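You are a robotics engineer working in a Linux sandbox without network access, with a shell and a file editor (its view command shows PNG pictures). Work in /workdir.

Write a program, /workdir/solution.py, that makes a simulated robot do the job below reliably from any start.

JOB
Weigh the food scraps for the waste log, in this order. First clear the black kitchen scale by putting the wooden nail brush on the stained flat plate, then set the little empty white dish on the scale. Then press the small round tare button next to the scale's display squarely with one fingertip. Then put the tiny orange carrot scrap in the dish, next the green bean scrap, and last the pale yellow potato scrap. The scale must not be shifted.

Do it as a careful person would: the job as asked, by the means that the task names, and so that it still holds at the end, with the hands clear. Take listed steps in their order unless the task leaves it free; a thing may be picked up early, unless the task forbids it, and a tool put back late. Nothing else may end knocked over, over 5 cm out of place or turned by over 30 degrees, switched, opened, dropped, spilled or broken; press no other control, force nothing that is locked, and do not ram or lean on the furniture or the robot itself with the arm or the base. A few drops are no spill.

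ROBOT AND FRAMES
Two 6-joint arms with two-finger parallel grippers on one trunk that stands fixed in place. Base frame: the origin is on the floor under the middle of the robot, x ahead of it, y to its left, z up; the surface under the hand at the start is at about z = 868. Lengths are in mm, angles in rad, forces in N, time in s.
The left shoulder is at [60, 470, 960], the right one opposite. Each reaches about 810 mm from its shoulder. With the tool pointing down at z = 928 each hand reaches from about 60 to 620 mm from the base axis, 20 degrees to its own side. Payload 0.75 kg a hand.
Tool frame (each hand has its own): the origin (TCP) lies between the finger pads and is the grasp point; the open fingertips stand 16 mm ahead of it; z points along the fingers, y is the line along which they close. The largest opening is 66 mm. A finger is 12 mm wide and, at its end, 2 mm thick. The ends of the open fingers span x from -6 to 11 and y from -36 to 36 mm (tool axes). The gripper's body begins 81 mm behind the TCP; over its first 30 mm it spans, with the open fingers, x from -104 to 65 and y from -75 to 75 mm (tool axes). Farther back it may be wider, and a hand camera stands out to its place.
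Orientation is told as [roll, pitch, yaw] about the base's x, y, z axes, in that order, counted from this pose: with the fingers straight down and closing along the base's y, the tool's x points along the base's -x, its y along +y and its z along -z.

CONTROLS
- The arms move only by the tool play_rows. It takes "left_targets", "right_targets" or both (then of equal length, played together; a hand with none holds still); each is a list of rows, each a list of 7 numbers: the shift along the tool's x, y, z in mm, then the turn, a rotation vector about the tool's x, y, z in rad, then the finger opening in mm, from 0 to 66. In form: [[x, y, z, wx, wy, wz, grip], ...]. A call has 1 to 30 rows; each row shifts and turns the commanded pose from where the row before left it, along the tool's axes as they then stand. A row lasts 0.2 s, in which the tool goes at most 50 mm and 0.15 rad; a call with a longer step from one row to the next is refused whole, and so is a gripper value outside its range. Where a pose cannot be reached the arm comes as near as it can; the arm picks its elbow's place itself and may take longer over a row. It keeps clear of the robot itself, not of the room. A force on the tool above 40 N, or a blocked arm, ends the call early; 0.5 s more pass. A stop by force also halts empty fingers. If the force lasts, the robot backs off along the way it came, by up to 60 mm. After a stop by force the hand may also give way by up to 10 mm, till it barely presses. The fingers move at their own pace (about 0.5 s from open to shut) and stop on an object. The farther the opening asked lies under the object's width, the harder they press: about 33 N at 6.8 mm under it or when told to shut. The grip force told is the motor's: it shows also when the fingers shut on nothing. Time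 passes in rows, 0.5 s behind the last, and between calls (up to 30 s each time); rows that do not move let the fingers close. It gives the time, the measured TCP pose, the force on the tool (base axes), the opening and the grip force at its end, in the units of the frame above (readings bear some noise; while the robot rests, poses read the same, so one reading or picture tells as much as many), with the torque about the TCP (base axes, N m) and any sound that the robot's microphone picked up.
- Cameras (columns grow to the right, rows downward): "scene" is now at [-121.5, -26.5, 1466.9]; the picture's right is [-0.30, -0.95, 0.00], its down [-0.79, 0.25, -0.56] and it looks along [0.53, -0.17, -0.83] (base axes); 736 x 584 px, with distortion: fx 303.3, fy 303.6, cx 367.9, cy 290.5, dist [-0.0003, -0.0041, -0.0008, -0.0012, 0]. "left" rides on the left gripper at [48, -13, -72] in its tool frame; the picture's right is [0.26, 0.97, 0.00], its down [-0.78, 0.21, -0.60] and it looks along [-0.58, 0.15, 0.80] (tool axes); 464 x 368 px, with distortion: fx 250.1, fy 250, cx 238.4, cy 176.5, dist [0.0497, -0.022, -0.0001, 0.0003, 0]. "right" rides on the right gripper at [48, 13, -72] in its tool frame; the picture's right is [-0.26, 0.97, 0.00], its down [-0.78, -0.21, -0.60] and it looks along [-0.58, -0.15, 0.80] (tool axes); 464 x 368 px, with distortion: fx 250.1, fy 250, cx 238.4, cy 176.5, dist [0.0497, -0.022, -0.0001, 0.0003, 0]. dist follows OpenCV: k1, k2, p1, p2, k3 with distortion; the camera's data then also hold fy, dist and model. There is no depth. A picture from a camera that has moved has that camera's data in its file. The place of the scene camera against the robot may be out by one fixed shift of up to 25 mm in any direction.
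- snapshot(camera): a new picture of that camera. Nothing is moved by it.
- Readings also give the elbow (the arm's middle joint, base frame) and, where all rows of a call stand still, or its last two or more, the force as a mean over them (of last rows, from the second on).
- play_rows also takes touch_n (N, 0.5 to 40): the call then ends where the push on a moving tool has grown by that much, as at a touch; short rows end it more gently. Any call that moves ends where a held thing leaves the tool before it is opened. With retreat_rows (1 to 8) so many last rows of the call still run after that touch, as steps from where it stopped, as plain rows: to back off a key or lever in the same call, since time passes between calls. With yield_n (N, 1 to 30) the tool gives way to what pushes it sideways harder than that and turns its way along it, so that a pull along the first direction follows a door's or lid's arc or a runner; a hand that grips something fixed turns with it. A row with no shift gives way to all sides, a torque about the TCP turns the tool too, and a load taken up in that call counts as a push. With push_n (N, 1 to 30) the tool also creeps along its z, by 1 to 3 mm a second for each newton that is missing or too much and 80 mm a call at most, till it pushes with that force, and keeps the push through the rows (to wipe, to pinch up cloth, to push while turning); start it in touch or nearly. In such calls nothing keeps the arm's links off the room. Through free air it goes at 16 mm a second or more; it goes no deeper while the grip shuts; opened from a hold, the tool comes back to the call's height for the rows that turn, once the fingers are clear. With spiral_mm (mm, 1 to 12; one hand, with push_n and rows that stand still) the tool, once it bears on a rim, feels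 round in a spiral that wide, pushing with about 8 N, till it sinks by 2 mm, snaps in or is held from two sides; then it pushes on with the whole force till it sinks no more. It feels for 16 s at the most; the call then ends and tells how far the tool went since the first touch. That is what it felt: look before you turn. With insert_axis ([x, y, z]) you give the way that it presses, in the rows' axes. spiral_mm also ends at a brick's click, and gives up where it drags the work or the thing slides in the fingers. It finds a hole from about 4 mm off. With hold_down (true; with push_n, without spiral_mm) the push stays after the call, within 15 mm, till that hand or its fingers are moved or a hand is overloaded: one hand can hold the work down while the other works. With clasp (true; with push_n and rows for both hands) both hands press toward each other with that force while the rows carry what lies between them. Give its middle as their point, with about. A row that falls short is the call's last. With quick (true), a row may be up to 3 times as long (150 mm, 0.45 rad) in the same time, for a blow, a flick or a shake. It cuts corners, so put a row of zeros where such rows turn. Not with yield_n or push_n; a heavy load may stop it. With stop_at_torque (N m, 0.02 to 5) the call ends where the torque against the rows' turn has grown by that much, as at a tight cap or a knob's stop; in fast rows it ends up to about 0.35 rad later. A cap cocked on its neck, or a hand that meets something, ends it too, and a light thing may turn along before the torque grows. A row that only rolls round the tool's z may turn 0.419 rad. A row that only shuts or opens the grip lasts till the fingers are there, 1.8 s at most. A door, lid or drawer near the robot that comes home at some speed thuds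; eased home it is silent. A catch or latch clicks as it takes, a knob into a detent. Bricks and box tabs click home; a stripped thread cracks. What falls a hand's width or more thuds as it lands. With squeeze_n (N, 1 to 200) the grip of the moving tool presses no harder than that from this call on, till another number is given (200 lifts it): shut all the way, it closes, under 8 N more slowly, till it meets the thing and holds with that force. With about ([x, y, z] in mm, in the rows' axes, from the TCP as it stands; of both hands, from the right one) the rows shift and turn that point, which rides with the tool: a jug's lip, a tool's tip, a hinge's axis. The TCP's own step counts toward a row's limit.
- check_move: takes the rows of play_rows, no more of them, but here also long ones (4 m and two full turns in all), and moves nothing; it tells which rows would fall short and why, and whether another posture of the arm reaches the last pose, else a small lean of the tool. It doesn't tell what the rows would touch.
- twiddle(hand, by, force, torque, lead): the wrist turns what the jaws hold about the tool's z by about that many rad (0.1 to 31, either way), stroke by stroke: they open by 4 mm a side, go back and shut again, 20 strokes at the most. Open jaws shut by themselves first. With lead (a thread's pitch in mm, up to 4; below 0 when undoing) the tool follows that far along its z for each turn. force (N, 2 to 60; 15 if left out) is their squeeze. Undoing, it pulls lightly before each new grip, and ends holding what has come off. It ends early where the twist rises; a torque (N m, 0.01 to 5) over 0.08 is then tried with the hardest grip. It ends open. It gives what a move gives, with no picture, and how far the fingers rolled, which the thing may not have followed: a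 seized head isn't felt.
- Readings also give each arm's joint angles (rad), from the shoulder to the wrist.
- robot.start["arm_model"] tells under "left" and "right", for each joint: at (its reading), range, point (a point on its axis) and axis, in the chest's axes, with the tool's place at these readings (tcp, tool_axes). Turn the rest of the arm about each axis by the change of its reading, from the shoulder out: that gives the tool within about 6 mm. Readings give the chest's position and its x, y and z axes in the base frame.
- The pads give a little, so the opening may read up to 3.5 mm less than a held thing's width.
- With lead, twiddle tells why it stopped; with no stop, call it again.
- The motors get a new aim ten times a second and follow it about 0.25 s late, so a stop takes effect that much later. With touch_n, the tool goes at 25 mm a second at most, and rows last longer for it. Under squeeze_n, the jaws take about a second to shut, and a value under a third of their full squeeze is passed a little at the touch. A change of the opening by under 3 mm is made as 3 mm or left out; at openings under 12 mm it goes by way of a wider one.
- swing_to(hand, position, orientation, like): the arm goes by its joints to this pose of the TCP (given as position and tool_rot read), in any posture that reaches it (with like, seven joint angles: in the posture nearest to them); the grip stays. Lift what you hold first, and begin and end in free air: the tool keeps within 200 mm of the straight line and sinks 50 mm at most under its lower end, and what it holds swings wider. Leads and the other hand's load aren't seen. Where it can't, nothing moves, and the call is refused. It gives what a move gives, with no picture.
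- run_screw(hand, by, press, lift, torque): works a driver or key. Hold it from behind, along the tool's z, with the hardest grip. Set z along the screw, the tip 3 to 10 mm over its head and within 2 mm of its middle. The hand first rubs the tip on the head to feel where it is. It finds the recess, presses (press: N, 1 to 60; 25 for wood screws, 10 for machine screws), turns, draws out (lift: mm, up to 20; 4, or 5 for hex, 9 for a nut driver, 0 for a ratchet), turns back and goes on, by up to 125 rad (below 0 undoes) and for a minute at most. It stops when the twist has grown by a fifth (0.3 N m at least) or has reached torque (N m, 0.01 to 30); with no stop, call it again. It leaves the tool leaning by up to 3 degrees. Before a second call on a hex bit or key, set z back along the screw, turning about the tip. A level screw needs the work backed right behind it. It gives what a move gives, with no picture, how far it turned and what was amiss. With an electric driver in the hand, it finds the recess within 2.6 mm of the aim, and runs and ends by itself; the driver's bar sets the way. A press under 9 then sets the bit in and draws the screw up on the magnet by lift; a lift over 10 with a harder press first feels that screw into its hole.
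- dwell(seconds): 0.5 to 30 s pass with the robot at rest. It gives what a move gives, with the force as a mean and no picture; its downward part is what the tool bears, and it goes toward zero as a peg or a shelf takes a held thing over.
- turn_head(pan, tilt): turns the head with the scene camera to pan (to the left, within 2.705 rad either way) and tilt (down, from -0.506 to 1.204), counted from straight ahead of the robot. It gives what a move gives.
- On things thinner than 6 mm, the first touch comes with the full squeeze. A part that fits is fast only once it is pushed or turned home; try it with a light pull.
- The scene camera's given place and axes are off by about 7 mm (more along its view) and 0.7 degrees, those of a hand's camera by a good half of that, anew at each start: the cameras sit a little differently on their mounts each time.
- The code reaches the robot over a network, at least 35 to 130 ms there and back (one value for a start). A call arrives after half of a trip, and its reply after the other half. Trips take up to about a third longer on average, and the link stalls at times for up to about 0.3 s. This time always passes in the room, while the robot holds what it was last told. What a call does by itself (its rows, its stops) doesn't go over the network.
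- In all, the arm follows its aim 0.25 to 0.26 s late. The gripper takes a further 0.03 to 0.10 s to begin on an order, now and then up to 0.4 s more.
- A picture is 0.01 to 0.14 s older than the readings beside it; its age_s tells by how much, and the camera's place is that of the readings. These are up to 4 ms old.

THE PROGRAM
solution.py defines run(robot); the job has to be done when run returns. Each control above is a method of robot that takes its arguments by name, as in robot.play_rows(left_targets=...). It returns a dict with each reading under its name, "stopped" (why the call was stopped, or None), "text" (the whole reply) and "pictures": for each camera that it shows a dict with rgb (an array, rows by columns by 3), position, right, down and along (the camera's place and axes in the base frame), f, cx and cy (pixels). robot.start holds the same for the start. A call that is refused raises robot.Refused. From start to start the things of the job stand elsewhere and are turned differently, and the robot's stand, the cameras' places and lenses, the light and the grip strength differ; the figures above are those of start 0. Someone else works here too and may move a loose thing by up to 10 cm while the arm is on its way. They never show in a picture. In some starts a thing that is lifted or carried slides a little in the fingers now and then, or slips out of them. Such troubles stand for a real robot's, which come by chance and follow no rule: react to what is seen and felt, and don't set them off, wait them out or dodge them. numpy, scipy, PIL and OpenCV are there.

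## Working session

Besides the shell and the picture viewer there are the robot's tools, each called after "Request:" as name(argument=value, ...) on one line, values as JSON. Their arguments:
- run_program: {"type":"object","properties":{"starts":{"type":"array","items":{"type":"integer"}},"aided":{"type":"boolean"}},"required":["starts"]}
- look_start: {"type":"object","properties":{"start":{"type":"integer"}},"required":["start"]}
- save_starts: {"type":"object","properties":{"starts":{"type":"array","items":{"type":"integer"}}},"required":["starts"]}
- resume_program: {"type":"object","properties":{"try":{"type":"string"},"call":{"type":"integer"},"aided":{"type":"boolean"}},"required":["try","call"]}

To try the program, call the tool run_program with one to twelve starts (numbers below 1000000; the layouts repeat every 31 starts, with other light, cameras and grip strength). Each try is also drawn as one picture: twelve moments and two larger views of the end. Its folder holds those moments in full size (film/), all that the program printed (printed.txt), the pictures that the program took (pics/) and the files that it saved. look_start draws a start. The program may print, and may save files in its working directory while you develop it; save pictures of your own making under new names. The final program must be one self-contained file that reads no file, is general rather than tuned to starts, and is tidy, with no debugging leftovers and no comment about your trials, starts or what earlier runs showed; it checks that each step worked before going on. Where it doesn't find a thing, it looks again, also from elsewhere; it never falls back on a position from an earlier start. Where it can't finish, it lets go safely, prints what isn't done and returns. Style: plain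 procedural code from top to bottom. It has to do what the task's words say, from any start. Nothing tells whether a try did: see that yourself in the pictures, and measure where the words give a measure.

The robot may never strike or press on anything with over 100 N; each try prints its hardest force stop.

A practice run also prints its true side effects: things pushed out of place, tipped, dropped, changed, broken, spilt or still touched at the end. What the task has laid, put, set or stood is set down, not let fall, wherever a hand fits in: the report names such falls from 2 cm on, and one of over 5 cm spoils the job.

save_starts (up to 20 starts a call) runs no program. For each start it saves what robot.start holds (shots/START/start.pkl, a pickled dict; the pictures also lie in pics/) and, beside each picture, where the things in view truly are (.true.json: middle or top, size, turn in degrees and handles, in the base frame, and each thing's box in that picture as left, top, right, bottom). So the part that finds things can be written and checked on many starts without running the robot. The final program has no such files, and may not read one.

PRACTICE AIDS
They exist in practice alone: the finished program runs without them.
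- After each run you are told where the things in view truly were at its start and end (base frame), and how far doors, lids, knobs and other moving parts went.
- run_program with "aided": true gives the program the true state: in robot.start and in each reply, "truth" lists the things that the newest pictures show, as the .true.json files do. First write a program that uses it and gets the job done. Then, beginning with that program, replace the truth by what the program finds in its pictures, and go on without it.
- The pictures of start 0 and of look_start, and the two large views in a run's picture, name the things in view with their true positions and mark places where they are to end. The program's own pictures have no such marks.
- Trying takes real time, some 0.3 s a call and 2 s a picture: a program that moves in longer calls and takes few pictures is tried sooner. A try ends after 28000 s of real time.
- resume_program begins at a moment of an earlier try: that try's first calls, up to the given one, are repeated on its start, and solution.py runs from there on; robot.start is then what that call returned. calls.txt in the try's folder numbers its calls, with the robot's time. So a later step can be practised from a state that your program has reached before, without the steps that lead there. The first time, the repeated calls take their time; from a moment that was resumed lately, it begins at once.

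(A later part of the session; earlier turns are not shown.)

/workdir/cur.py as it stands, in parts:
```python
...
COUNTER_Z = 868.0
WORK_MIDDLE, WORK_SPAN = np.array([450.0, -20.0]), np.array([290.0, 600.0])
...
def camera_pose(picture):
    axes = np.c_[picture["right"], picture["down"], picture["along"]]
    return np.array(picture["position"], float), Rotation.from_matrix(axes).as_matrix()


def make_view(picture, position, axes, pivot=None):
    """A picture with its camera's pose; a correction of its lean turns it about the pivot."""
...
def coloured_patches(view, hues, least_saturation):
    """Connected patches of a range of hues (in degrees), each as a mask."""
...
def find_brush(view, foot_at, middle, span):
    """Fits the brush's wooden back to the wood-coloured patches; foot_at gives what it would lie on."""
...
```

Request:
run_program(starts=[3000,3001,3002,3003,3004,3005,3006,3007,3008,3009,3010,3011], aided=false)

```text
start 3000: the program ran to its end; ended at 464 s after 362 calls; force stops 0; side effects: none; picture: runs/047_start3000/film.png
truly, at the start (base frame, mm): nail brush middle [361.0, 98.0, 903.0], turned -84.0 degrees; used plate middle [589.0, 88.0, 878.0], turned -83.0 degrees; tablet dish middle [370.0, 319.0, 883.0], turned 156.0 degrees; kitchen scale pan top [361.0, 98.0, 886.0], turned -84.0 degrees; kitchen scale tare button middle [263.0, 33.0, 887.0], slid to -0.0 (shut 0.0, open 2.0); carrot scrap middle [409.0, -36.0, 871.0], turned -99.0 degrees; bean scrap middle [409.0, -205.0, 871.0], turned 59.0 degrees; potato scrap middle [362.0, -218.0, 871.0], turned -142.0 degrees; kitchen scale middle [343.0, 96.0, 877.0], turned -84.0 degrees; dial middle [290.0, -204.0, 916.0], turned to 0.0 degrees (shut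 0.0, open 355.0); kitchen timer middle [290.0, -204.0, 885.0], turned -90.0 degrees; top bench drawer unit drawer middle [468.0, 200.0, 744.0], slid to 0.0 (shut 0.0, open 475.0)
truly, at the end (base frame, mm): nail brush middle [586.0, 96.0, 891.0], turned -35.0 degrees; used plate middle [589.0, 88.0, 878.0], turned -83.0 degrees; tablet dish middle [363.0, 103.0, 901.0], turned 135.0 degrees; kitchen scale pan top [361.0, 98.0, 886.0], turned -84.0 degrees; kitchen scale tare button middle [263.0, 33.0, 887.0], slid to -0.0 (shut 0.0, open 2.0); carrot scrap middle [375.0, 108.0, 897.0], turned -48.0 degrees; bean scrap middle [361.0, 92.0, 897.0], turned 67.0 degrees; potato scrap middle [355.0, 118.0, 897.0], turned 152.0 degrees; kitchen scale middle [343.0, 96.0, 877.0], turned -84.0 degrees; dial middle [290.0, -204.0, 916.0], turned to 0.0 degrees (shut 0.0, open 355.0); kitchen timer middle [290.0, -204.0, 885.0], turned -90.0 degrees
truly, parts that move: kitchen scale tare button slides from 0 (shut) to 2 (open) mm: -0 at the start, -0 to 2 on the way, -0 at the end; dial turns from 0 (shut) to 355 (open) degrees: 0 at the start, 0 to 0 on the way, 0 at the end; top bench drawer unit drawer slides from 0 (shut) to 475 (open) mm: 0 at the start, 0 to 0 on the way, 0 at the end; second bench drawer unit drawer slides from 0 (shut) to 475 (open) mm: 0 at the start, 0 to 0 on the way, 0 at the end; green wash button slides from 0 (shut) to 4 (open) mm: -0 at the start, -0 to -0 on the way, -0 at the end; red stop button slides from 0 (shut) to 4 (open) mm: -0 at the start, -0 to -0 on the way, -0 at the end; belt switch turns from 0 (shut) to 50 (open) degrees: 0 at the start, 0 to 0 on the way, 0 at the end; main switch turns from 0 (shut) to 90 (open) degrees: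 0 at the start, 0 to 0 on the way, 0 at the end
Done: the brush is on the plate, the scale is tared and the three scraps are in the dish.

start 3001: the program ran to its end; ended at 415 s after 286 calls; force stops 0; side effects: none; picture: runs/047_start3001/film.png
truly, at the start (base frame, mm): nail brush middle [395.0, -25.0, 903.0], turned -90.0 degrees; used plate middle [649.0, 67.0, 878.0], turned 67.0 degrees; tablet dish middle [400.0, 282.0, 883.0], turned 113.0 degrees; kitchen scale pan top [395.0, -25.0, 886.0], turned -90.0 degrees; kitchen scale tare button middle [291.0, -80.0, 887.0], slid to -0.0 (shut 0.0, open 2.0); carrot scrap middle [455.0, -277.0, 871.0], turned -160.0 degrees; bean scrap middle [427.0, -239.0, 871.0], turned -39.0 degrees; potato scrap middle [484.0, -200.0, 871.0], turned 79.0 degrees; kitchen scale middle [377.0, -25.0, 877.0], turned -90.0 degrees; dial middle [340.0, -294.0, 916.0], turned to 0.0 degrees (shut 0.0, open 355.0); kitchen timer middle [340.0, -294.0, 885.0], turned -90.0 degrees
truly, at the end (base frame, mm): nail brush middle [637.0, 68.0, 891.0], turned -35.0 degrees; used plate middle [649.0, 67.0, 878.0], turned 67.0 degrees; tablet dish middle [407.0, -30.0, 901.0], turned 93.0 degrees; kitchen scale pan top [395.0, -25.0, 886.0], turned -90.0 degrees; kitchen scale tare button middle [291.0, -80.0, 887.0], slid to -0.0 (shut 0.0, open 2.0); carrot scrap middle [398.0, -8.0, 897.0], turned -113.0 degrees; potato scrap middle [398.0, -39.0, 897.0], turned 69.0 degrees; kitchen scale middle [377.0, -25.0, 877.0], turned -90.0 degrees; dial middle [340.0, -294.0, 916.0], turned to 0.0 degrees (shut 0.0, open 355.0); kitchen timer middle [340.0, -294.0, 885.0], turned -90.0 degrees
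truly, parts that move: kitchen scale tare button slides from 0 (shut) to 2 (open) mm: -0 at the start, -0 to 2 on the way, -0 at the end; dial turns from 0 (shut) to 355 (open) degrees: 0 at the start, 0 to 0 on the way, 0 at the end; top bench drawer unit drawer slides from 0 (shut) to 475 (open) mm: 0 at the start, 0 to 0 on the way, 0 at the end; second bench drawer unit drawer slides from 0 (shut) to 475 (open) mm: 0 at the start, 0 to 0 on the way, 0 at the end; red stop button slides from 0 (shut) to 4 (open) mm: -0 at the start, -0 to -0 on the way, -0 at the end; green wash button slides from 0 (shut) to 4 (open) mm: -0 at the start, -0 to -0 on the way, -0 at the end; belt switch turns from 0 (shut) to 50 (open) degrees: 0 at the start, 0 to 0 on the way, 0 at the end; left bench cupboard door turns from 0 (shut) to 108 (open) degrees: 0 at the start, 0 to 0 on the way, 0 at the end
Done: the brush is on the plate, the scale is tared and the three scraps are in the dish.

start 3002: the program ran to its end; ended at 531 s after 380 calls; force stops 0; side effects: none; picture: runs/047_start3002/film.png
truly, at the start (base frame, mm): nail brush middle [398.0, 209.0, 903.0], turned -90.0 degrees; used plate middle [632.0, 244.0, 878.0], turned -94.0 degrees; tablet dish middle [398.0, 389.0, 883.0], turned -13.0 degrees; kitchen scale pan top [398.0, 209.0, 886.0], turned -90.0 degrees; kitchen scale tare button middle [294.0, 154.0, 887.0], slid to -0.0 (shut 0.0, open 2.0); carrot scrap middle [378.0, 101.0, 871.0], turned 131.0 degrees; bean scrap middle [447.0, -83.0, 871.0], turned 39.0 degrees; potato scrap middle [454.0, -26.0, 871.0], turned 154.0 degrees; kitchen scale middle [380.0, 209.0, 877.0], turned -90.0 degrees
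truly, at the end (base frame, mm): nail brush middle [623.0, 242.0, 891.0], turned -22.0 degrees; used plate middle [632.0, 244.0, 878.0], turned -94.0 degrees; tablet dish middle [406.0, 217.0, 901.0], turned -38.0 degrees; kitchen scale pan top [398.0, 209.0, 886.0], turned -90.0 degrees; kitchen scale tare button middle [294.0, 154.0, 887.0], slid to -0.0 (shut 0.0, open 2.0); carrot scrap middle [429.0, 219.0, 897.0], turned 144.0 degrees; bean scrap middle [406.0, 203.0, 897.0], turned 66.0 degrees; potato scrap middle [396.0, 232.0, 897.0], turned 132.0 degrees; kitchen scale middle [380.0, 209.0, 877.0], turned -90.0 degrees
truly, parts that move: kitchen scale tare button slides from 0 (shut) to 2 (open) mm: -0 at the start, -0 to 2 on the way, -0 at the end; top bench drawer unit drawer slides from 0 (shut) to 475 (open) mm: 0 at the start, 0 to 0 on the way, 0 at the end; second bench drawer unit drawer slides from 0 (shut) to 475 (open) mm: 0 at the start, 0 to 0 on the way, 0 at the end; red stop button slides from 0 (shut) to 4 (open) mm: -0 at the start, -0 to -0 on the way, -0 at the end; green wash button slides from 0 (shut) to 4 (open) mm: -0 at the start, -0 to -0 on the way, -0 at the end; belt switch turns from 0 (shut) to 50 (open) degrees: 0 at the start, 0 to 0 on the way, 0 at the end; main switch turns from 0 (shut) to 90 (open) degrees: 0 at the start, 0 to 0 on the way, 0 at the end; dial turns from 0 (shut) to 355 (open) degrees: 0 at the start, 0 to 0 on the way, 0 at the end
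Done: the brush is on the plate, the scale is tared and the three scraps are in the dish.

start 3003: the program ran to its end; ended at 84 s after 37 calls; force stops 0; side effects: none; picture: runs/047_start3003/film.png
truly, at the start (base frame, mm): nail brush middle [300.0, 41.0, 903.0], turned -94.0 degrees; used plate middle [597.0, 110.0, 878.0], turned -60.0 degrees; tablet dish middle [311.0, 342.0, 883.0], turned -79.0 degrees; kitchen scale pan top [300.0, 41.0, 886.0], turned -94.0 degrees; kitchen scale tare button middle [193.0, -7.0, 887.0], slid to -0.0 (shut 0.0, open 2.0); carrot scrap middle [420.0, -186.0, 871.0], turned -108.0 degrees; bean scrap middle [421.0, -116.0, 871.0], turned 38.0 degrees; potato scrap middle [394.0, -76.0, 871.0], turned -152.0 degrees; kitchen scale middle [282.0, 42.0, 877.0], turned -94.0 degrees; dial middle [290.0, -216.0, 916.0], turned to 0.0 degrees (shut 0.0, open 355.0); kitchen timer middle [290.0, -216.0, 885.0], turned -90.0 degrees
truly, at the end (base frame, mm): nail brush middle [436.0, 46.0, 886.0], turned -90.0 degrees; used plate middle [597.0, 110.0, 878.0], turned -60.0 degrees; tablet dish middle [311.0, 342.0, 883.0], turned -79.0 degrees; kitchen scale pan top [300.0, 41.0, 886.0], turned -94.0 degrees; kitchen scale tare button middle [193.0, -7.0, 887.0], slid to -0.0 (shut 0.0, open 2.0); carrot scrap middle [420.0, -186.0, 871.0], turned -108.0 degrees; potato scrap middle [394.0, -76.0, 871.0], turned -152.0 degrees; kitchen scale middle [282.0, 42.0, 877.0], turned -94.0 degrees; dial middle [290.0, -216.0, 916.0], turned to 0.0 degrees (shut 0.0, open 355.0); kitchen timer middle [290.0, -216.0, 885.0], turned -90.0 degrees
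truly, parts that move: kitchen scale tare button slides from 0 (shut) to 2 (open) mm: -0 at the start, -0 to -0 on the way, -0 at the end; dial turns from 0 (shut) to 355 (open) degrees: 0 at the start, 0 to 0 on the way, 0 at the end; top bench drawer unit drawer slides from 0 (shut) to 475 (open) mm: 0 at the start, 0 to 0 on the way, 0 at the end; second bench drawer unit drawer slides from 0 (shut) to 475 (open) mm: 0 at the start, 0 to 0 on the way, 0 at the end
Stopped: the brush or the plate is out of reach. Not done: brush on the plate, dish on the scale, tare, carrot scrap in the dish, bean scrap in the dish, potato scrap in the dish, last check.

start 3004: the program ran to its end; ended at 397 s after 262 calls; force stops 0; side effects: none; picture: runs/047_start3004/film.png
truly, at the start (base frame, mm): nail brush middle [348.0, 79.0, 903.0], turned -90.0 degrees; used plate middle [615.0, 94.0, 878.0], turned 179.0 degrees; tablet dish middle [369.0, 253.0, 883.0], turned 82.0 degrees; kitchen scale pan top [348.0, 79.0, 886.0], turned -90.0 degrees; kitchen scale tare button middle [244.0, 24.0, 887.0], slid to -0.0 (shut 0.0, open 2.0); carrot scrap middle [294.0, -127.0, 871.0], turned 83.0 degrees; bean scrap middle [382.0, -83.0, 871.0], turned -11.0 degrees; potato scrap middle [378.0, -250.0, 871.0], turned 7.0 degrees; kitchen scale middle [330.0, 79.0, 877.0], turned -90.0 degrees; dial middle [290.0, -201.0, 916.0], turned to 0.0 degrees (shut 0.0, open 355.0); kitchen timer middle [290.0, -201.0, 885.0], turned -90.0 degrees; top bench drawer unit drawer middle [468.0, 200.0, 744.0], slid to 0.0 (shut 0.0, open 475.0)
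truly, at the end (base frame, mm): nail brush middle [614.0, 95.0, 891.0], turned -34.0 degrees; used plate middle [615.0, 94.0, 878.0], turned 179.0 degrees; tablet dish middle [359.0, 75.0, 901.0], turned 62.0 degrees; kitchen scale pan top [348.0, 79.0, 886.0], turned -90.0 degrees; kitchen scale tare button middle [244.0, 24.0, 887.0], slid to -0.0 (shut 0.0, open 2.0); carrot scrap middle [377.0, 85.0, 897.0], turned 83.0 degrees; bean scrap middle [344.0, 69.0, 896.0], turned 59.0 degrees; potato scrap middle [353.0, 91.0, 897.0], turned 88.0 degrees; kitchen scale middle [330.0, 79.0, 877.0], turned -90.0 degrees; dial middle [290.0, -201.0, 916.0], turned to 0.0 degrees (shut 0.0, open 355.0); kitchen timer middle [290.0, -201.0, 885.0], turned -90.0 degrees
truly, parts that move: kitchen scale tare button slides from 0 (shut) to 2 (open) mm: -0 at the start, -0 to 2 on the way, -0 at the end; dial turns from 0 (shut) to 355 (open) degrees: 0 at the start, 0 to 0 on the way, 0 at the end; top bench drawer unit drawer slides from 0 (shut) to 475 (open) mm: 0 at the start, 0 to 0 on the way, 0 at the end; second bench drawer unit drawer slides from 0 (shut) to 475 (open) mm: 0 at the start, 0 to 0 on the way, 0 at the end; red stop button slides from 0 (shut) to 4 (open) mm: -0 at the start, -0 to -0 on the way, -0 at the end; green wash button slides from 0 (shut) to 4 (open) mm: -0 at the start, -0 to -0 on the way, -0 at the end; belt switch turns from 0 (shut) to 50 (open) degrees: 0 at the start, 0 to 0 on the way, 0 at the end; main switch turns from 0 (shut) to 90 (open) degrees: 0 at the start, 0 to 0 on the way, 0 at the end
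Done: the brush is on the plate, the scale is tared and the three scraps are in the dish.

start 3005: the program ran to its end; ended at 453 s after 323 calls; force stops 0; side effects: none; picture: runs/047_start3005/film.png
truly, at the start (base frame, mm): nail brush middle [415.0, -50.0, 903.0], turned -90.0 degrees; used plate middle [658.0, -48.0, 878.0], turned 84.0 degrees; tablet dish middle [491.0, 174.0, 883.0], turned -19.0 degrees; kitchen scale pan top [415.0, -50.0, 886.0], turned -90.0 degrees; kitchen scale tare button middle [311.0, -105.0, 887.0], slid to -0.0 (shut 0.0, open 2.0); carrot scrap middle [403.0, -261.0, 871.0], turned 5.0 degrees; bean scrap middle [368.0, -164.0, 871.0], turned 22.0 degrees; potato scrap middle [539.0, -296.0, 871.0], turned -152.0 degrees; kitchen scale middle [397.0, -50.0, 877.0], turned -90.0 degrees; dial middle [357.0, -330.0, 916.0], turned to 0.0 degrees (shut 0.0, open 355.0); kitchen timer middle [357.0, -330.0, 885.0], turned -90.0 degrees
truly, at the end (base frame, mm): nail brush middle [634.0, -52.0, 891.0], turned -143.0 degrees; used plate middle [658.0, -48.0, 878.0], turned 84.0 degrees; tablet dish middle [424.0, -53.0, 901.0], turned -37.0 degrees; kitchen scale pan top [415.0, -50.0, 886.0], turned -90.0 degrees; kitchen scale tare button middle [311.0, -105.0, 887.0], slid to -0.0 (shut 0.0, open 2.0); kitchen scale middle [397.0, -50.0, 877.0], turned -90.0 degrees; dial middle [357.0, -330.0, 916.0], turned to 0.0 degrees (shut 0.0, open 355.0); kitchen timer middle [357.0, -330.0, 885.0], turned -90.0 degrees
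truly, parts that move: kitchen scale tare button slides from 0 (shut) to 2 (open) mm: -0 at the start, -0 to 2 on the way, -0 at the end; dial turns from 0 (shut) to 355 (open) degrees: 0 at the start, 0 to 0 on the way, 0 at the end; top bench drawer unit drawer slides from 0 (shut) to 475 (open) mm: 0 at the start, 0 to 0 on the way, 0 at the end; second bench drawer unit drawer slides from 0 (shut) to 475 (open) mm: 0 at the start, 0 to 0 on the way, 0 at the end; red stop button slides from 0 (shut) to 4 (open) mm: -0 at the start, -0 to -0 on the way, -0 at the end; green wash button slides from 0 (shut) to 4 (open) mm: -0 at the start, -0 to -0 on the way, -0 at the end; third bench drawer unit drawer slides from 0 (shut) to 475 (open) mm: 0 at the start, 0 to 0 on the way, 0 at the end; left bench cupboard door turns from 0 (shut) to 108 (open) degrees: 0 at the start, 0 to 0 on the way, 0 at the end
Done: the brush is on the plate, the scale is tared and the three scraps are in the dish.

start 3006: the program ran to its end; ended at 379 s after 252 calls; force stops 0; side effects: none; picture: runs/047_start3006/film.png
truly, at the start (base frame, mm): nail brush middle [320.0, -8.0, 903.0], turned -76.0 degrees; used plate middle [550.0, 23.0, 878.0], turned 3.0 degrees; tablet dish middle [325.0, 232.0, 883.0], turned 42.0 degrees; kitchen scale pan top [320.0, -8.0, 886.0], turned -76.0 degrees; kitchen scale tare button middle [232.0, -86.0, 887.0], slid to -0.0 (shut 0.0, open 2.0); carrot scrap middle [298.0, -179.0, 871.0], turned -161.0 degrees; bean scrap middle [464.0, -237.0, 871.0], turned 2.0 degrees; potato scrap middle [318.0, -142.0, 871.0], turned 85.0 degrees; kitchen scale middle [303.0, -12.0, 877.0], turned -76.0 degrees; dial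 middle [261.0, -280.0, 916.0], turned to 0.0 degrees (shut 0.0, open 355.0); kitchen timer middle [261.0, -280.0, 885.0], turned -90.0 degrees; top bench drawer unit drawer middle [468.0, 200.0, 744.0], slid to 0.0 (shut 0.0, open 475.0)
truly, at the end (base frame, mm): nail brush middle [545.0, 25.0, 891.0], turned -42.0 degrees; used plate middle [550.0, 23.0, 878.0], turned 3.0 degrees; tablet dish middle [320.0, -4.0, 901.0], turned 26.0 degrees; kitchen scale pan top [321.0, -8.0, 886.0], turned -76.0 degrees; kitchen scale tare button middle [233.0, -86.0, 887.0], slid to -0.0 (shut 0.0, open 2.0); carrot scrap middle [317.0, 19.0, 897.0], turned -119.0 degrees; bean scrap middle [339.0, -1.0, 897.0], turned 60.0 degrees; potato scrap middle [313.0, -17.0, 897.0], turned 66.0 degrees; kitchen scale middle [303.0, -12.0, 877.0], turned -76.0 degrees; dial middle [261.0, -280.0, 916.0], turned to 0.0 degrees (shut 0.0, open 355.0); kitchen timer middle [261.0, -280.0, 885.0], turned -90.0 degrees
truly, parts that move: kitchen scale tare button slides from 0 (shut) to 2 (open) mm: -0 at the start, -0 to 2 on the way, -0 at the end; dial turns from 0 (shut) to 355 (open) degrees: 0 at the start, 0 to 0 on the way, 0 at the end; top bench drawer unit drawer slides from 0 (shut) to 475 (open) mm: 0 at the start, 0 to 0 on the way, 0 at the end; second bench drawer unit drawer slides from 0 (shut) to 475 (open) mm: 0 at the start, 0 to 0 on the way, 0 at the end; red stop button slides from 0 (shut) to 4 (open) mm: -0 at the start, -0 to -0 on the way, -0 at the end; green wash button slides from 0 (shut) to 4 (open) mm: -0 at the start, -0 to -0 on the way, -0 at the end; left bench cupboard door turns from 0 (shut) to 108 (open) degrees: 0 at the start, 0 to 0 on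 the way, 0 at the end
Done: the brush is on the plate, the scale is tared and the three scraps are in the dish.

start 3007: the program ran to its end; ended at 377 s after 253 calls; force stops 0; side effects: none; picture: runs/047_start3007/film.png
truly, at the start (base frame, mm): nail brush middle [342.0, -137.0, 903.0], turned -86.0 degrees; used plate middle [640.0, -128.0, 878.0], turned 53.0 degrees; tablet dish middle [407.0, 52.0, 883.0], turned -166.0 degrees; kitchen scale pan top [342.0, -137.0, 886.0], turned -86.0 degrees; kitchen scale tare button middle [242.0, -199.0, 887.0], slid to -0.0 (shut 0.0, open 2.0); carrot scrap middle [324.0, -388.0, 871.0], turned 53.0 degrees; bean scrap middle [388.0, -303.0, 871.0], turned 76.0 degrees; potato scrap middle [405.0, -484.0, 871.0], turned 180.0 degrees; kitchen scale middle [324.0, -138.0, 877.0], turned -86.0 degrees; dial middle [290.0, -454.0, 916.0], turned to 0.0 degrees (shut 0.0, open 355.0); kitchen timer middle [290.0, -454.0, 885.0], turned -90.0 degrees
truly, at the end (base frame, mm): nail brush middle [637.0, -125.0, 891.0], turned -150.0 degrees; used plate middle [640.0, -128.0, 878.0], turned 53.0 degrees; tablet dish middle [334.0, -128.0, 901.0], turned 179.0 degrees; kitchen scale pan top [342.0, -137.0, 886.0], turned -86.0 degrees; kitchen scale tare button middle [243.0, -199.0, 887.0], slid to -0.0 (shut 0.0, open 2.0); carrot scrap middle [333.0, -115.0, 897.0], turned 50.0 degrees; bean scrap middle [353.0, -131.0, 897.0], turned 52.0 degrees; potato scrap middle [324.0, -141.0, 897.0], turned -122.0 degrees; kitchen scale middle [324.0, -138.0, 877.0], turned -86.0 degrees; dial middle [290.0, -454.0, 916.0], turned to 0.0 degrees (shut 0.0, open 355.0); kitchen timer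 middle [290.0, -454.0, 885.0], turned -90.0 degrees
truly, parts that move: kitchen scale tare button slides from 0 (shut) to 2 (open) mm: -0 at the start, -0 to 2 on the way, -0 at the end; dial turns from 0 (shut) to 355 (open) degrees: 0 at the start, 0 to 0 on the way, 0 at the end; top bench drawer unit drawer slides from 0 (shut) to 475 (open) mm: 0 at the start, 0 to 0 on the way, 0 at the end; second bench drawer unit drawer slides from 0 (shut) to 475 (open) mm: 0 at the start, 0 to 0 on the way, 0 at the end; red stop button slides from 0 (shut) to 4 (open) mm: -0 at the start, -0 to -0 on the way, -0 at the end; green wash button slides from 0 (shut) to 4 (open) mm: -0 at the start, -0 to -0 on the way, -0 at the end; belt switch turns from 0 (shut) to 50 (open) degrees: 0 at the start, 0 to 0 on the way, 0 at the end; left bench cupboard door turns from 0 (shut) to 108 (open) degrees: 0 at the start, 0 to 0 on the way, 0 at the end
Done: the brush is on the plate, the scale is tared and the three scraps are in the dish.

start 3008: the program ran to its end; ended at 420 s after 279 calls; force stops 0; side effects: none; picture: runs/047_start3008/film.png
truly, at the start (base frame, mm): nail brush middle [371.0, -10.0, 903.0], turned -76.0 degrees; used plate middle [600.0, -25.0, 878.0], turned -90.0 degrees; tablet dish middle [412.0, 202.0, 883.0], turned -105.0 degrees; kitchen scale pan top [371.0, -10.0, 886.0], turned -76.0 degrees; kitchen scale tare button middle [284.0, -88.0, 887.0], slid to -0.0 (shut 0.0, open 2.0); carrot scrap middle [515.0, -175.0, 871.0], turned 65.0 degrees; bean scrap middle [327.0, -230.0, 871.0], turned 87.0 degrees; potato scrap middle [478.0, -245.0, 871.0], turned -125.0 degrees; kitchen scale middle [354.0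, -14.0, 877.0], turned -76.0 degrees; dial middle [340.0, -305.0, 916.0], turned to 0.0 degrees (shut 0.0, open 355.0); kitchen timer middle [340.0, -305.0, 885.0], turned -90.0 degrees; top bench drawer unit drawer middle [518.0, 100.0, 744.0], slid to 0.0 (shut 0.0, open 475.0)
truly, at the end (base frame, mm): nail brush middle [583.0, -27.0, 891.0], turned -139.0 degrees; used plate middle [600.0, -25.0, 878.0], turned -90.0 degrees; tablet dish middle [370.0, -9.0, 901.0], turned -128.0 degrees; kitchen scale pan top [371.0, -10.0, 886.0], turned -76.0 degrees; kitchen scale tare button middle [284.0, -88.0, 887.0], slid to -0.0 (shut 0.0, open 2.0); carrot scrap middle [372.0, 8.0, 897.0], turned 57.0 degrees; bean scrap middle [394.0, -3.0, 897.0], turned 57.0 degrees; potato scrap middle [366.0, -20.0, 897.0], turned -125.0 degrees; kitchen scale middle [354.0, -14.0, 877.0], turned -76.0 degrees; dial middle [340.0, -305.0, 916.0], turned to 0.0 degrees (shut 0.0, open 355.0); kitchen timer middle [340.0, -305.0, 885.0], turned -90.0 degrees
truly, parts that move: kitchen scale tare button slides from 0 (shut) to 2 (open) mm: -0 at the start, -0 to 2 on the way, -0 at the end; dial turns from 0 (shut) to 355 (open) degrees: 0 at the start, 0 to 0 on the way, 0 at the end; top bench drawer unit drawer slides from 0 (shut) to 475 (open) mm: 0 at the start, 0 to 0 on the way, 0 at the end; second bench drawer unit drawer slides from 0 (shut) to 475 (open) mm: 0 at the start, 0 to 0 on the way, 0 at the end; red stop button slides from 0 (shut) to 4 (open) mm: -0 at the start, -0 to -0 on the way, -0 at the end; green wash button slides from 0 (shut) to 4 (open) mm: -0 at the start, -0 to -0 on the way, -0 at the end; belt switch turns from 0 (shut) to 50 (open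) degrees: 0 at the start, 0 to 0 on the way, 0 at the end; left bench cupboard door turns from 0 (shut) to 108 (open) degrees: 0 at the start, 0 to 0 on the way, 0 at the end
Done: the brush is on the plate, the scale is tared and the three scraps are in the dish.

start 3009: the program ran to its end; ended at 409 s after 276 calls; force stops 0; side effects: none; picture: runs/047_start3009/film.png
truly, at the start (base frame, mm): nail brush middle [379.0, -49.0, 903.0], turned -101.0 degrees; used plate middle [645.0, -64.0, 878.0], turned -177.0 degrees; tablet dish middle [408.0, 195.0, 883.0], turned -35.0 degrees; kitchen scale pan top [379.0, -49.0, 886.0], turned -101.0 degrees; kitchen scale tare button middle [266.0, -82.0, 887.0], slid to -0.0 (shut 0.0, open 2.0); carrot scrap middle [393.0, -317.0, 871.0], turned -114.0 degrees; bean scrap middle [291.0, -293.0, 871.0], turned 118.0 degrees; potato scrap middle [448.0, -238.0, 871.0], turned -76.0 degrees; kitchen scale middle [361.0, -45.0, 877.0], turned -101.0 degrees; dial middle [290.0, -371.0, 916.0], turned to 0.0 degrees (shut 0.0, open 355.0); kitchen timer middle [290.0, -371.0, 885.0], turned -90.0 degrees; top bench drawer unit drawer middle [468.0, 150.0, 744.0], slid to 0.0 (shut 0.0, open 475.0)
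truly, at the end (base frame, mm): nail brush middle [632.0, -66.0, 891.0], turned -144.0 degrees; used plate middle [645.0, -64.0, 878.0], turned -177.0 degrees; tablet dish middle [383.0, -39.0, 901.0], turned -49.0 degrees; kitchen scale pan top [379.0, -49.0, 886.0], turned -101.0 degrees; kitchen scale tare button middle [266.0, -82.0, 887.0], slid to -0.0 (shut 0.0, open 2.0); carrot scrap middle [382.0, -23.0, 897.0], turned -128.0 degrees; potato scrap middle [377.0, -53.0, 897.0], turned -131.0 degrees; kitchen scale middle [361.0, -45.0, 877.0], turned -101.0 degrees; dial middle [290.0, -371.0, 916.0], turned to 0.0 degrees (shut 0.0, open 355.0); kitchen timer middle [290.0, -371.0, 885.0], turned -90.0 degrees
truly, parts that move: kitchen scale tare button slides from 0 (shut) to 2 (open) mm: -0 at the start, -0 to 2 on the way, -0 at the end; dial turns from 0 (shut) to 355 (open) degrees: 0 at the start, 0 to 0 on the way, 0 at the end; top bench drawer unit drawer slides from 0 (shut) to 475 (open) mm: 0 at the start, 0 to 0 on the way, 0 at the end; second bench drawer unit drawer slides from 0 (shut) to 475 (open) mm: 0 at the start, 0 to 0 on the way, 0 at the end; red stop button slides from 0 (shut) to 4 (open) mm: -0 at the start, -0 to -0 on the way, -0 at the end; green wash button slides from 0 (shut) to 4 (open) mm: -0 at the start, -0 to -0 on the way, -0 at the end; belt switch turns from 0 (shut) to 50 (open) degrees: 0 at the start, 0 to 0 on the way, 0 at the end; left bench cupboard door turns from 0 (shut) to 108 (open) degrees: 0 at the start, 0 to 0 on the way, 0 at the end
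Done: the brush is on the plate, the scale is tared and the three scraps are in the dish.

start 3010: the program ran to its end; ended at 416 s after 288 calls; force stops 0; side effects: none; picture: runs/047_start3010/film.png
truly, at the start (base frame, mm): nail brush middle [348.0, 39.0, 903.0], turned -90.0 degrees; used plate middle [647.0, 54.0, 878.0], turned 19.0 degrees; tablet dish middle [346.0, 227.0, 883.0], turned 107.0 degrees; kitchen scale pan top [348.0, 39.0, 886.0], turned -90.0 degrees; kitchen scale tare button middle [244.0, -16.0, 887.0], slid to -0.0 (shut 0.0, open 2.0); carrot scrap middle [402.0, -182.0, 871.0], turned -167.0 degrees; bean scrap middle [315.0, -96.0, 871.0], turned -33.0 degrees; potato scrap middle [378.0, -250.0, 871.0], turned 54.0 degrees; kitchen scale middle [330.0, 39.0, 877.0], turned -90.0 degrees; dial middle [290.0, -241.0, 916.0], turned to 0.0 degrees (shut 0.0, open 355.0); kitchen timer middle [290.0, -241.0, 885.0], turned -90.0 degrees; top bench drawer unit drawer middle [468.0, 300.0, 744.0], slid to 0.0 (shut 0.0, open 475.0)
truly, at the end (base frame, mm): nail brush middle [637.0, 71.0, 891.0], turned -35.0 degrees; used plate middle [647.0, 54.0, 878.0], turned 19.0 degrees; tablet dish middle [353.0, 44.0, 901.0], turned 92.0 degrees; kitchen scale pan top [348.0, 39.0, 886.0], turned -90.0 degrees; kitchen scale tare button middle [244.0, -16.0, 887.0], slid to -0.0 (shut 0.0, open 2.0); carrot scrap middle [368.0, 51.0, 897.0], turned -89.0 degrees; bean scrap middle [345.0, 34.0, 897.0], turned 56.0 degrees; potato scrap middle [346.0, 66.0, 897.0], turned 155.0 degrees; kitchen scale middle [330.0, 39.0, 877.0], turned -90.0 degrees; dial middle [290.0, -241.0, 916.0], turned to 0.0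 degrees (shut 0.0, open 355.0); kitchen timer middle [290.0, -241.0, 885.0], turned -90.0 degrees
truly, parts that move: kitchen scale tare button slides from 0 (shut) to 2 (open) mm: -0 at the start, -0 to 2 on the way, -0 at the end; dial turns from 0 (shut) to 355 (open) degrees: 0 at the start, 0 to 0 on the way, 0 at the end; top bench drawer unit drawer slides from 0 (shut) to 475 (open) mm: 0 at the start, 0 to 0 on the way, 0 at the end; second bench drawer unit drawer slides from 0 (shut) to 475 (open) mm: 0 at the start, 0 to 0 on the way, 0 at the end; red stop button slides from 0 (shut) to 4 (open) mm: -0 at the start, -0 to -0 on the way, -0 at the end; green wash button slides from 0 (shut) to 4 (open) mm: -0 at the start, -0 to -0 on the way, -0 at the end; left bench cupboard door turns from 0 (shut) to 108 (open) degrees: 0 at the start, 0 to 0 on the way, 0 at the end; right bench cupboard door turns from 0 (shut) to 108 (open) degrees: 0 at the start, 0 to 0 on the way, 0 at the end
Done: the brush is on the plate, the scale is tared and the three scraps are in the dish.

start 3011: the program ran to its end; ended at 354 s after 236 calls; force stops 0; side effects: none; picture: runs/047_start3011/film.png
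truly, at the start (base frame, mm): nail brush middle [333.0, 38.0, 903.0], turned -101.0 degrees; used plate middle [602.0, 72.0, 878.0], turned 139.0 degrees; tablet dish middle [360.0, 312.0, 883.0], turned 14.0 degrees; kitchen scale pan top [333.0, 38.0, 886.0], turned -101.0 degrees; kitchen scale tare button middle [220.0, 3.0, 887.0], slid to -0.0 (shut 0.0, open 2.0); carrot scrap middle [358.0, -147.0, 871.0], turned 170.0 degrees; bean scrap middle [447.0, -152.0, 871.0], turned 176.0 degrees; potato scrap middle [353.0, -202.0, 871.0], turned -94.0 degrees; kitchen scale middle [315.0, 41.0, 877.0], turned -101.0 degrees; dial middle [290.0, -240.0, 916.0], turned to 0.0 degrees (shut 0.0, open 355.0); kitchen timer middle [290.0, -240.0, 885.0], turned -90.0 degrees; top bench drawer unit drawer middle [468.0, 200.0, 744.0], slid to 0.0 (shut 0.0, open 475.0)
truly, at the end (base frame, mm): nail brush middle [608.0, 74.0, 891.0], turned -35.0 degrees; used plate middle [602.0, 72.0, 878.0], turned 139.0 degrees; tablet dish middle [340.0, 46.0, 901.0], turned -13.0 degrees; kitchen scale pan top [333.0, 38.0, 886.0], turned -101.0 degrees; kitchen scale tare button middle [220.0, 3.0, 887.0], slid to -0.0 (shut 0.0, open 2.0); carrot scrap middle [360.0, 51.0, 897.0], turned -118.0 degrees; bean scrap middle [337.0, 32.0, 897.0], turned -119.0 degrees; potato scrap middle [337.0, 61.0, 897.0], turned -31.0 degrees; kitchen scale middle [315.0, 41.0, 877.0], turned -101.0 degrees; dial middle [290.0, -240.0, 916.0], turned to 0.0 degrees (shut 0.0, open 355.0); kitchen timer middle [290.0, -240.0, 885.0], turned -90.0 degrees
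truly, parts that move: kitchen scale tare button slides from 0 (shut) to 2 (open) mm: -0 at the start, -0 to 2 on the way, -0 at the end; dial turns from 0 (shut) to 355 (open) degrees: 0 at the start, 0 to 0 on the way, 0 at the end; top bench drawer unit drawer slides from 0 (shut) to 475 (open) mm: 0 at the start, 0 to 0 on the way, 0 at the end; second bench drawer unit drawer slides from 0 (shut) to 475 (open) mm: 0 at the start, 0 to 0 on the way, 0 at the end; red stop button slides from 0 (shut) to 4 (open) mm: -0 at the start, -0 to -0 on the way, -0 at the end; green wash button slides from 0 (shut) to 4 (open) mm: -0 at the start, -0 to -0 on the way, -0 at the end; belt switch turns from 0 (shut) to 50 (open) degrees: 0 at the start, 0 to 0 on the way, 0 at the end; main switch turns from 0 (shut) to 90 (open) degrees: 0 at the start, 0 to 0 on the way, 0 at the end
Done: the brush is on the plate, the scale is tared and the three scraps are in the dish.
```

```bash
cd /workdir && cat runs/047_start3003/calls.txt | cut -c1-200 | tail -25; ls runs/047_start3003/pics runs/047_start3003/film
```

```text
13 32.5 s snapshot
14 39.1 s play_rows
15 39.2 s snapshot
16 39.7 s snapshot
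17 46.2 s play_rows
18 46.4 s snapshot
19 48.5 s play_rows
20 48.6 s snapshot
21 50.7 s play_rows
22 52.1 s play_rows
23 53.9 s play_rows
24 57.6 s play_rows
25 59.6 s play_rows
26 62.3 s play_rows
27 63.5 s play_rows
28 68.8 s play_rows
29 68.9 s snapshot
30 69.5 s snapshot
31 73.9 s play_rows
32 74.0 s snapshot
33 76.1 s play_rows
34 76.2 s snapshot
35 79.4 s play_rows
36 79.5 s snapshot
37 84.1 s play_rows
runs/047_start3003/film:
00_0s.png
01_11s.png
02_16s.png
03_32s.png
04_39s.png
05_40s.png
06_52s.png
07_58s.png
08_69s.png
09_69s.png
10_76s.png
11_84s.png

runs/047_start3003/pics:
000_left.json
000_left.png
000_right.json
000_right.png
000_scene.json
000_scene.png
005_scene.json
005_scene.png
008_left.json
008_left.png
010_left.json
010_left.png
014_right.json
014_right.png
017_right.json
017_right.png
020_scene.json
020_scene.png
021_scene.json
021_scene.png
024_left.json
024_left.png
026_left.json
026_left.png
039_scene.json
039_scene.png
040_scene.json
040_scene.png
042_right.json
042_right.png
045_right.json
045_right.png
047_right.json
047_right.png
```

View /workdir/runs/047_start3003/film.png

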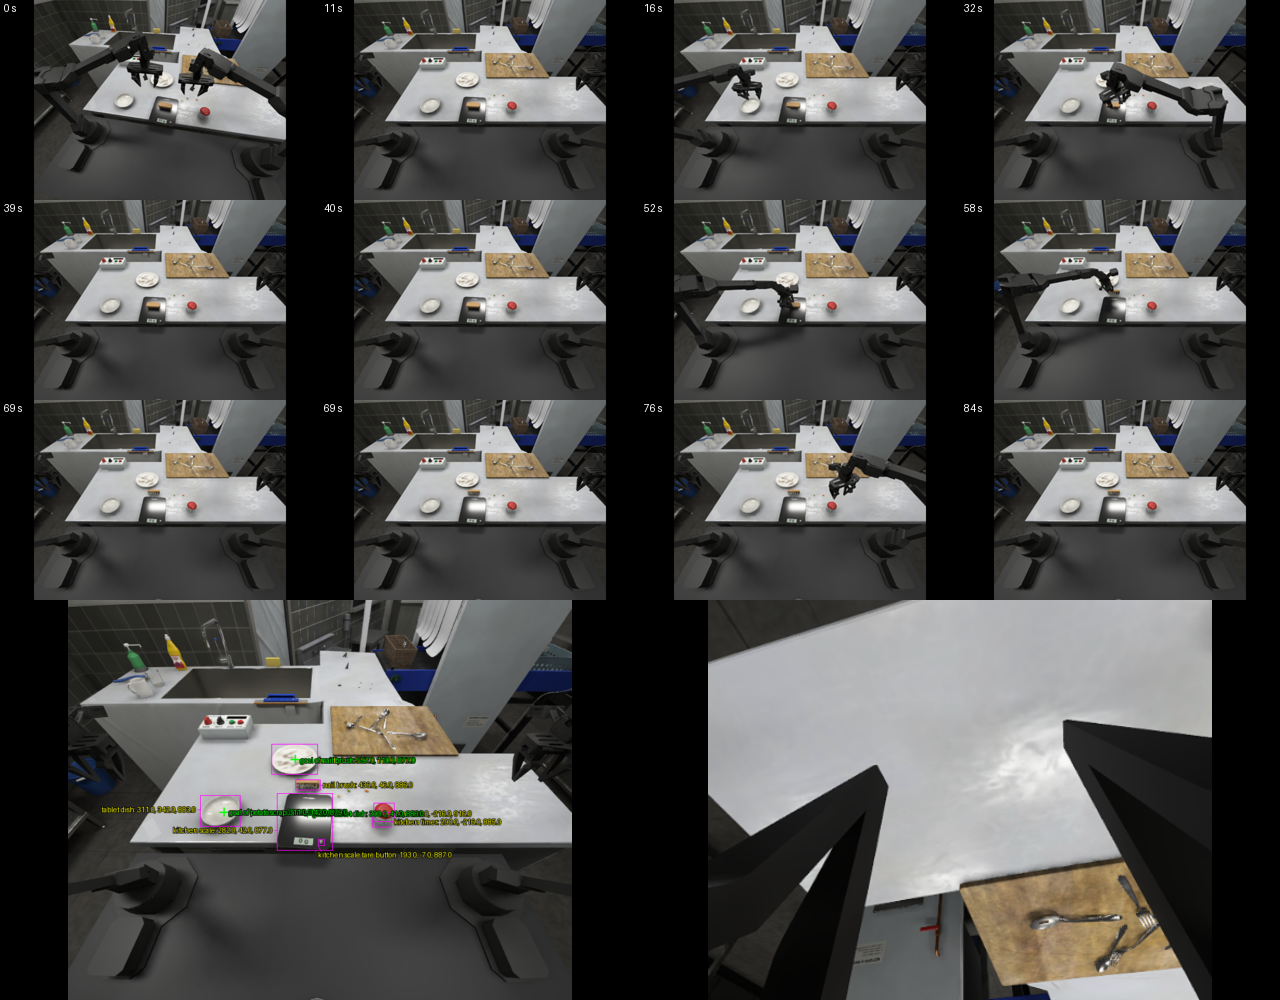

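```bash
cd /workdir && python3 - <<'EOF'
import cv2,numpy as np
d='runs/047_start3003/pics/'
s=cv2.imread(d+'040_scene.png');s=cv2.resize(s[215:307,300:416],(464,368),interpolation=cv2.INTER_CUBIC)
T=[cv2.imread(d+n+'.png') for n in ('024_left','026_left')]+[s]+[cv2.imread(d+n+'.png') for n in ('042_right','045_right','047_right')]
cv2.imwrite('v/a.png',np.vstack([np.hstack(T[:3]),np.hstack(T[3:])]))
EOF
```

```text
(no output)
```

View /workdir/v/a.png

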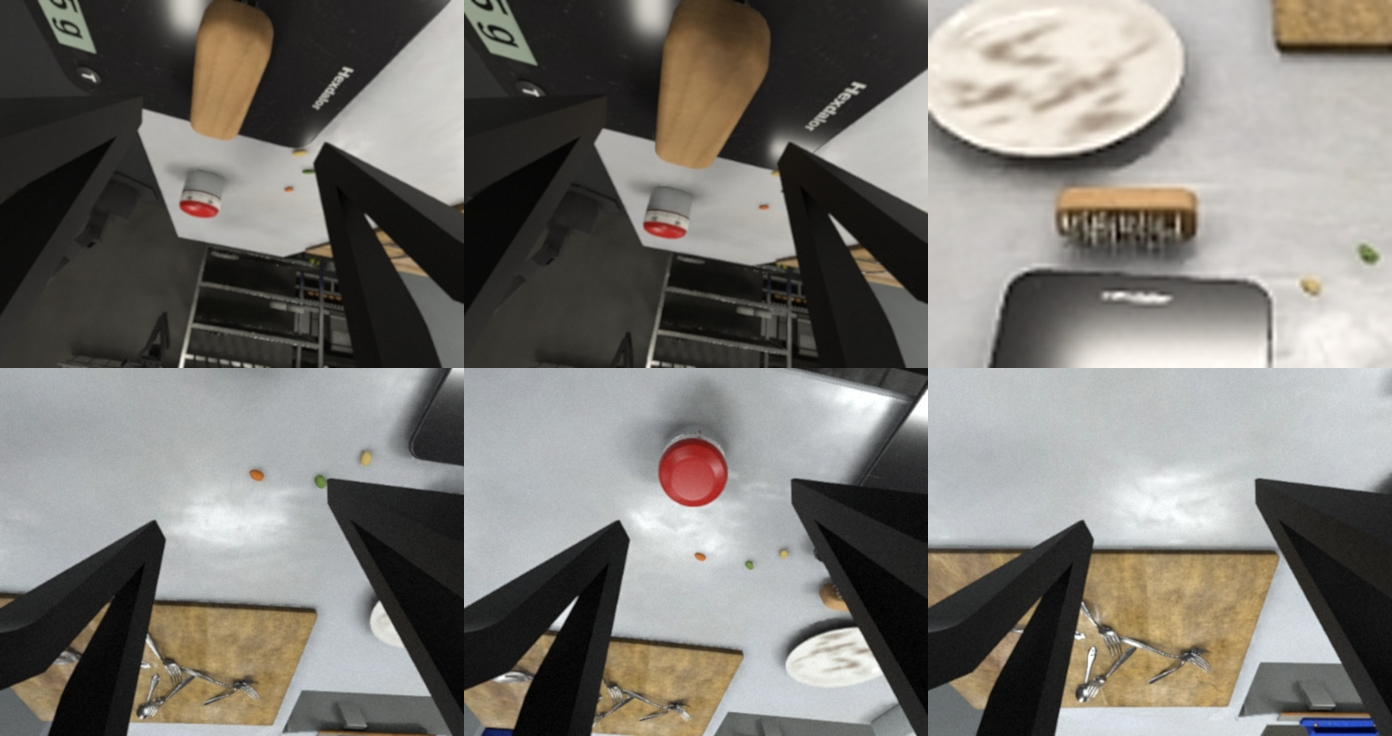

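```bash
cd /workdir && cat src/zz_tilt.py src/zz_inject.py; cp -r src src_old7; cat runs/047_start3003/pics/040_scene.json | head -c 900; echo; cat > /tmp/fb.py <<'EOF'
import sys,json,cv2,numpy as np
sys.path.insert(0,'/workdir')
from cur import *
np.set_printoptions(precision=2,suppress=True,linewidth=200)
def load(n,d='runs/047_start3003/pics/'):
    p=json.load(open(d+n+'.json'));p['rgb']=cv2.imread(d+n+'.png')[...,::-1];return make_view(p,*camera_pose(p))
for n in ('040_scene','042_right','045_right','047_right'):
    v=load(n);print(n,find_brush(v,lambda p:COUNTER_Z,WORK_MIDDLE,WORK_SPAN))
v=load('040_scene');im=v.rgb[...,::-1].astype(np.uint8).copy()
for p in coloured_patches(v,(16,50),0.27): im[p]=(255,0,255)
cv2.imwrite('v/a.png',cv2.resize(im[215:307,300:416],None,fx=6,fy=6,interpolation=cv2.INTER_NEAREST))
EOF
python3 /tmp/fb.py
```

```text
_set_jaws = set_jaws
_WEAK = [9.0, 14.0]
def set_jaws(arm, opening, squeeze=200.0):
    if opening == 0 and _sys._getframe(1).f_code.co_name == 'take_dish' and _WEAK:
        squeeze = _WEAK.pop(0); log('INJECT weak', squeeze)
    _set_jaws(arm, opening, squeeze)
def tare(job):
    raise Trouble('test ends')
_put = put_scrap
_done = set()
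def put_scrap(job, plan):
    if plan.kind in _done: return _put(job, plan)
    _done.add(plan.kind)
    rng = np.random.default_rng(int(job.scale.place[0] * 100) + len(_done))
    arm = plan.arm; poses = way_to_dish(job, plan)
    r = rng.uniform(68, 92)
    here = tool_pose(arm); start = (at_height(here[0], poses[-1][0][2]), here[1])
    path = [pose_between(arm, start, poses[-1], s) for s in np.linspace(0, 1, 100)]
    pose = min(path, key=lambda p: abs(distance(p[0] + p[1] @ TIP, job.dish.place) - r))
    for p in poses[:-1]: carry(arm, *p, 25.0)
    carry(arm, *pose, 25.0); log('INJECT', plan.kind, r)
{"position": [-111.0, 0.1, 1473.9], "right": [0.0013, -1.0, 0.0], "down": [-0.7844, -0.001, -0.6203], "along": [0.6203, 0.0008, -0.7844], "f": 292.6, "cx": 367.9, "cy": 290.5, "fy": 292.9, "dist": [-0.0003, -0.0041, -0.0008, -0.0012, 0], "model": "radial", "age_s": 0.019}
040_scene None
042_right namespace(place=array([ 436.72, -213.26]), yaw=np.float64(-0.7526665580665755), foot=np.float64(1049.5022992338365), overlap=np.float64(0.6216283591763474))
045_right namespace(place=array([ 619.11, -404.37]), yaw=np.float64(2.7320541296104257), foot=np.float64(864.9100040286902), overlap=np.float64(0.7380165289256199))
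047_right namespace(place=array([ 626.51, -426.3 ]), yaw=np.float64(2.025080272038431), foot=np.float64(871.6139661367732), overlap=np.float64(0.6712249054407914))
```

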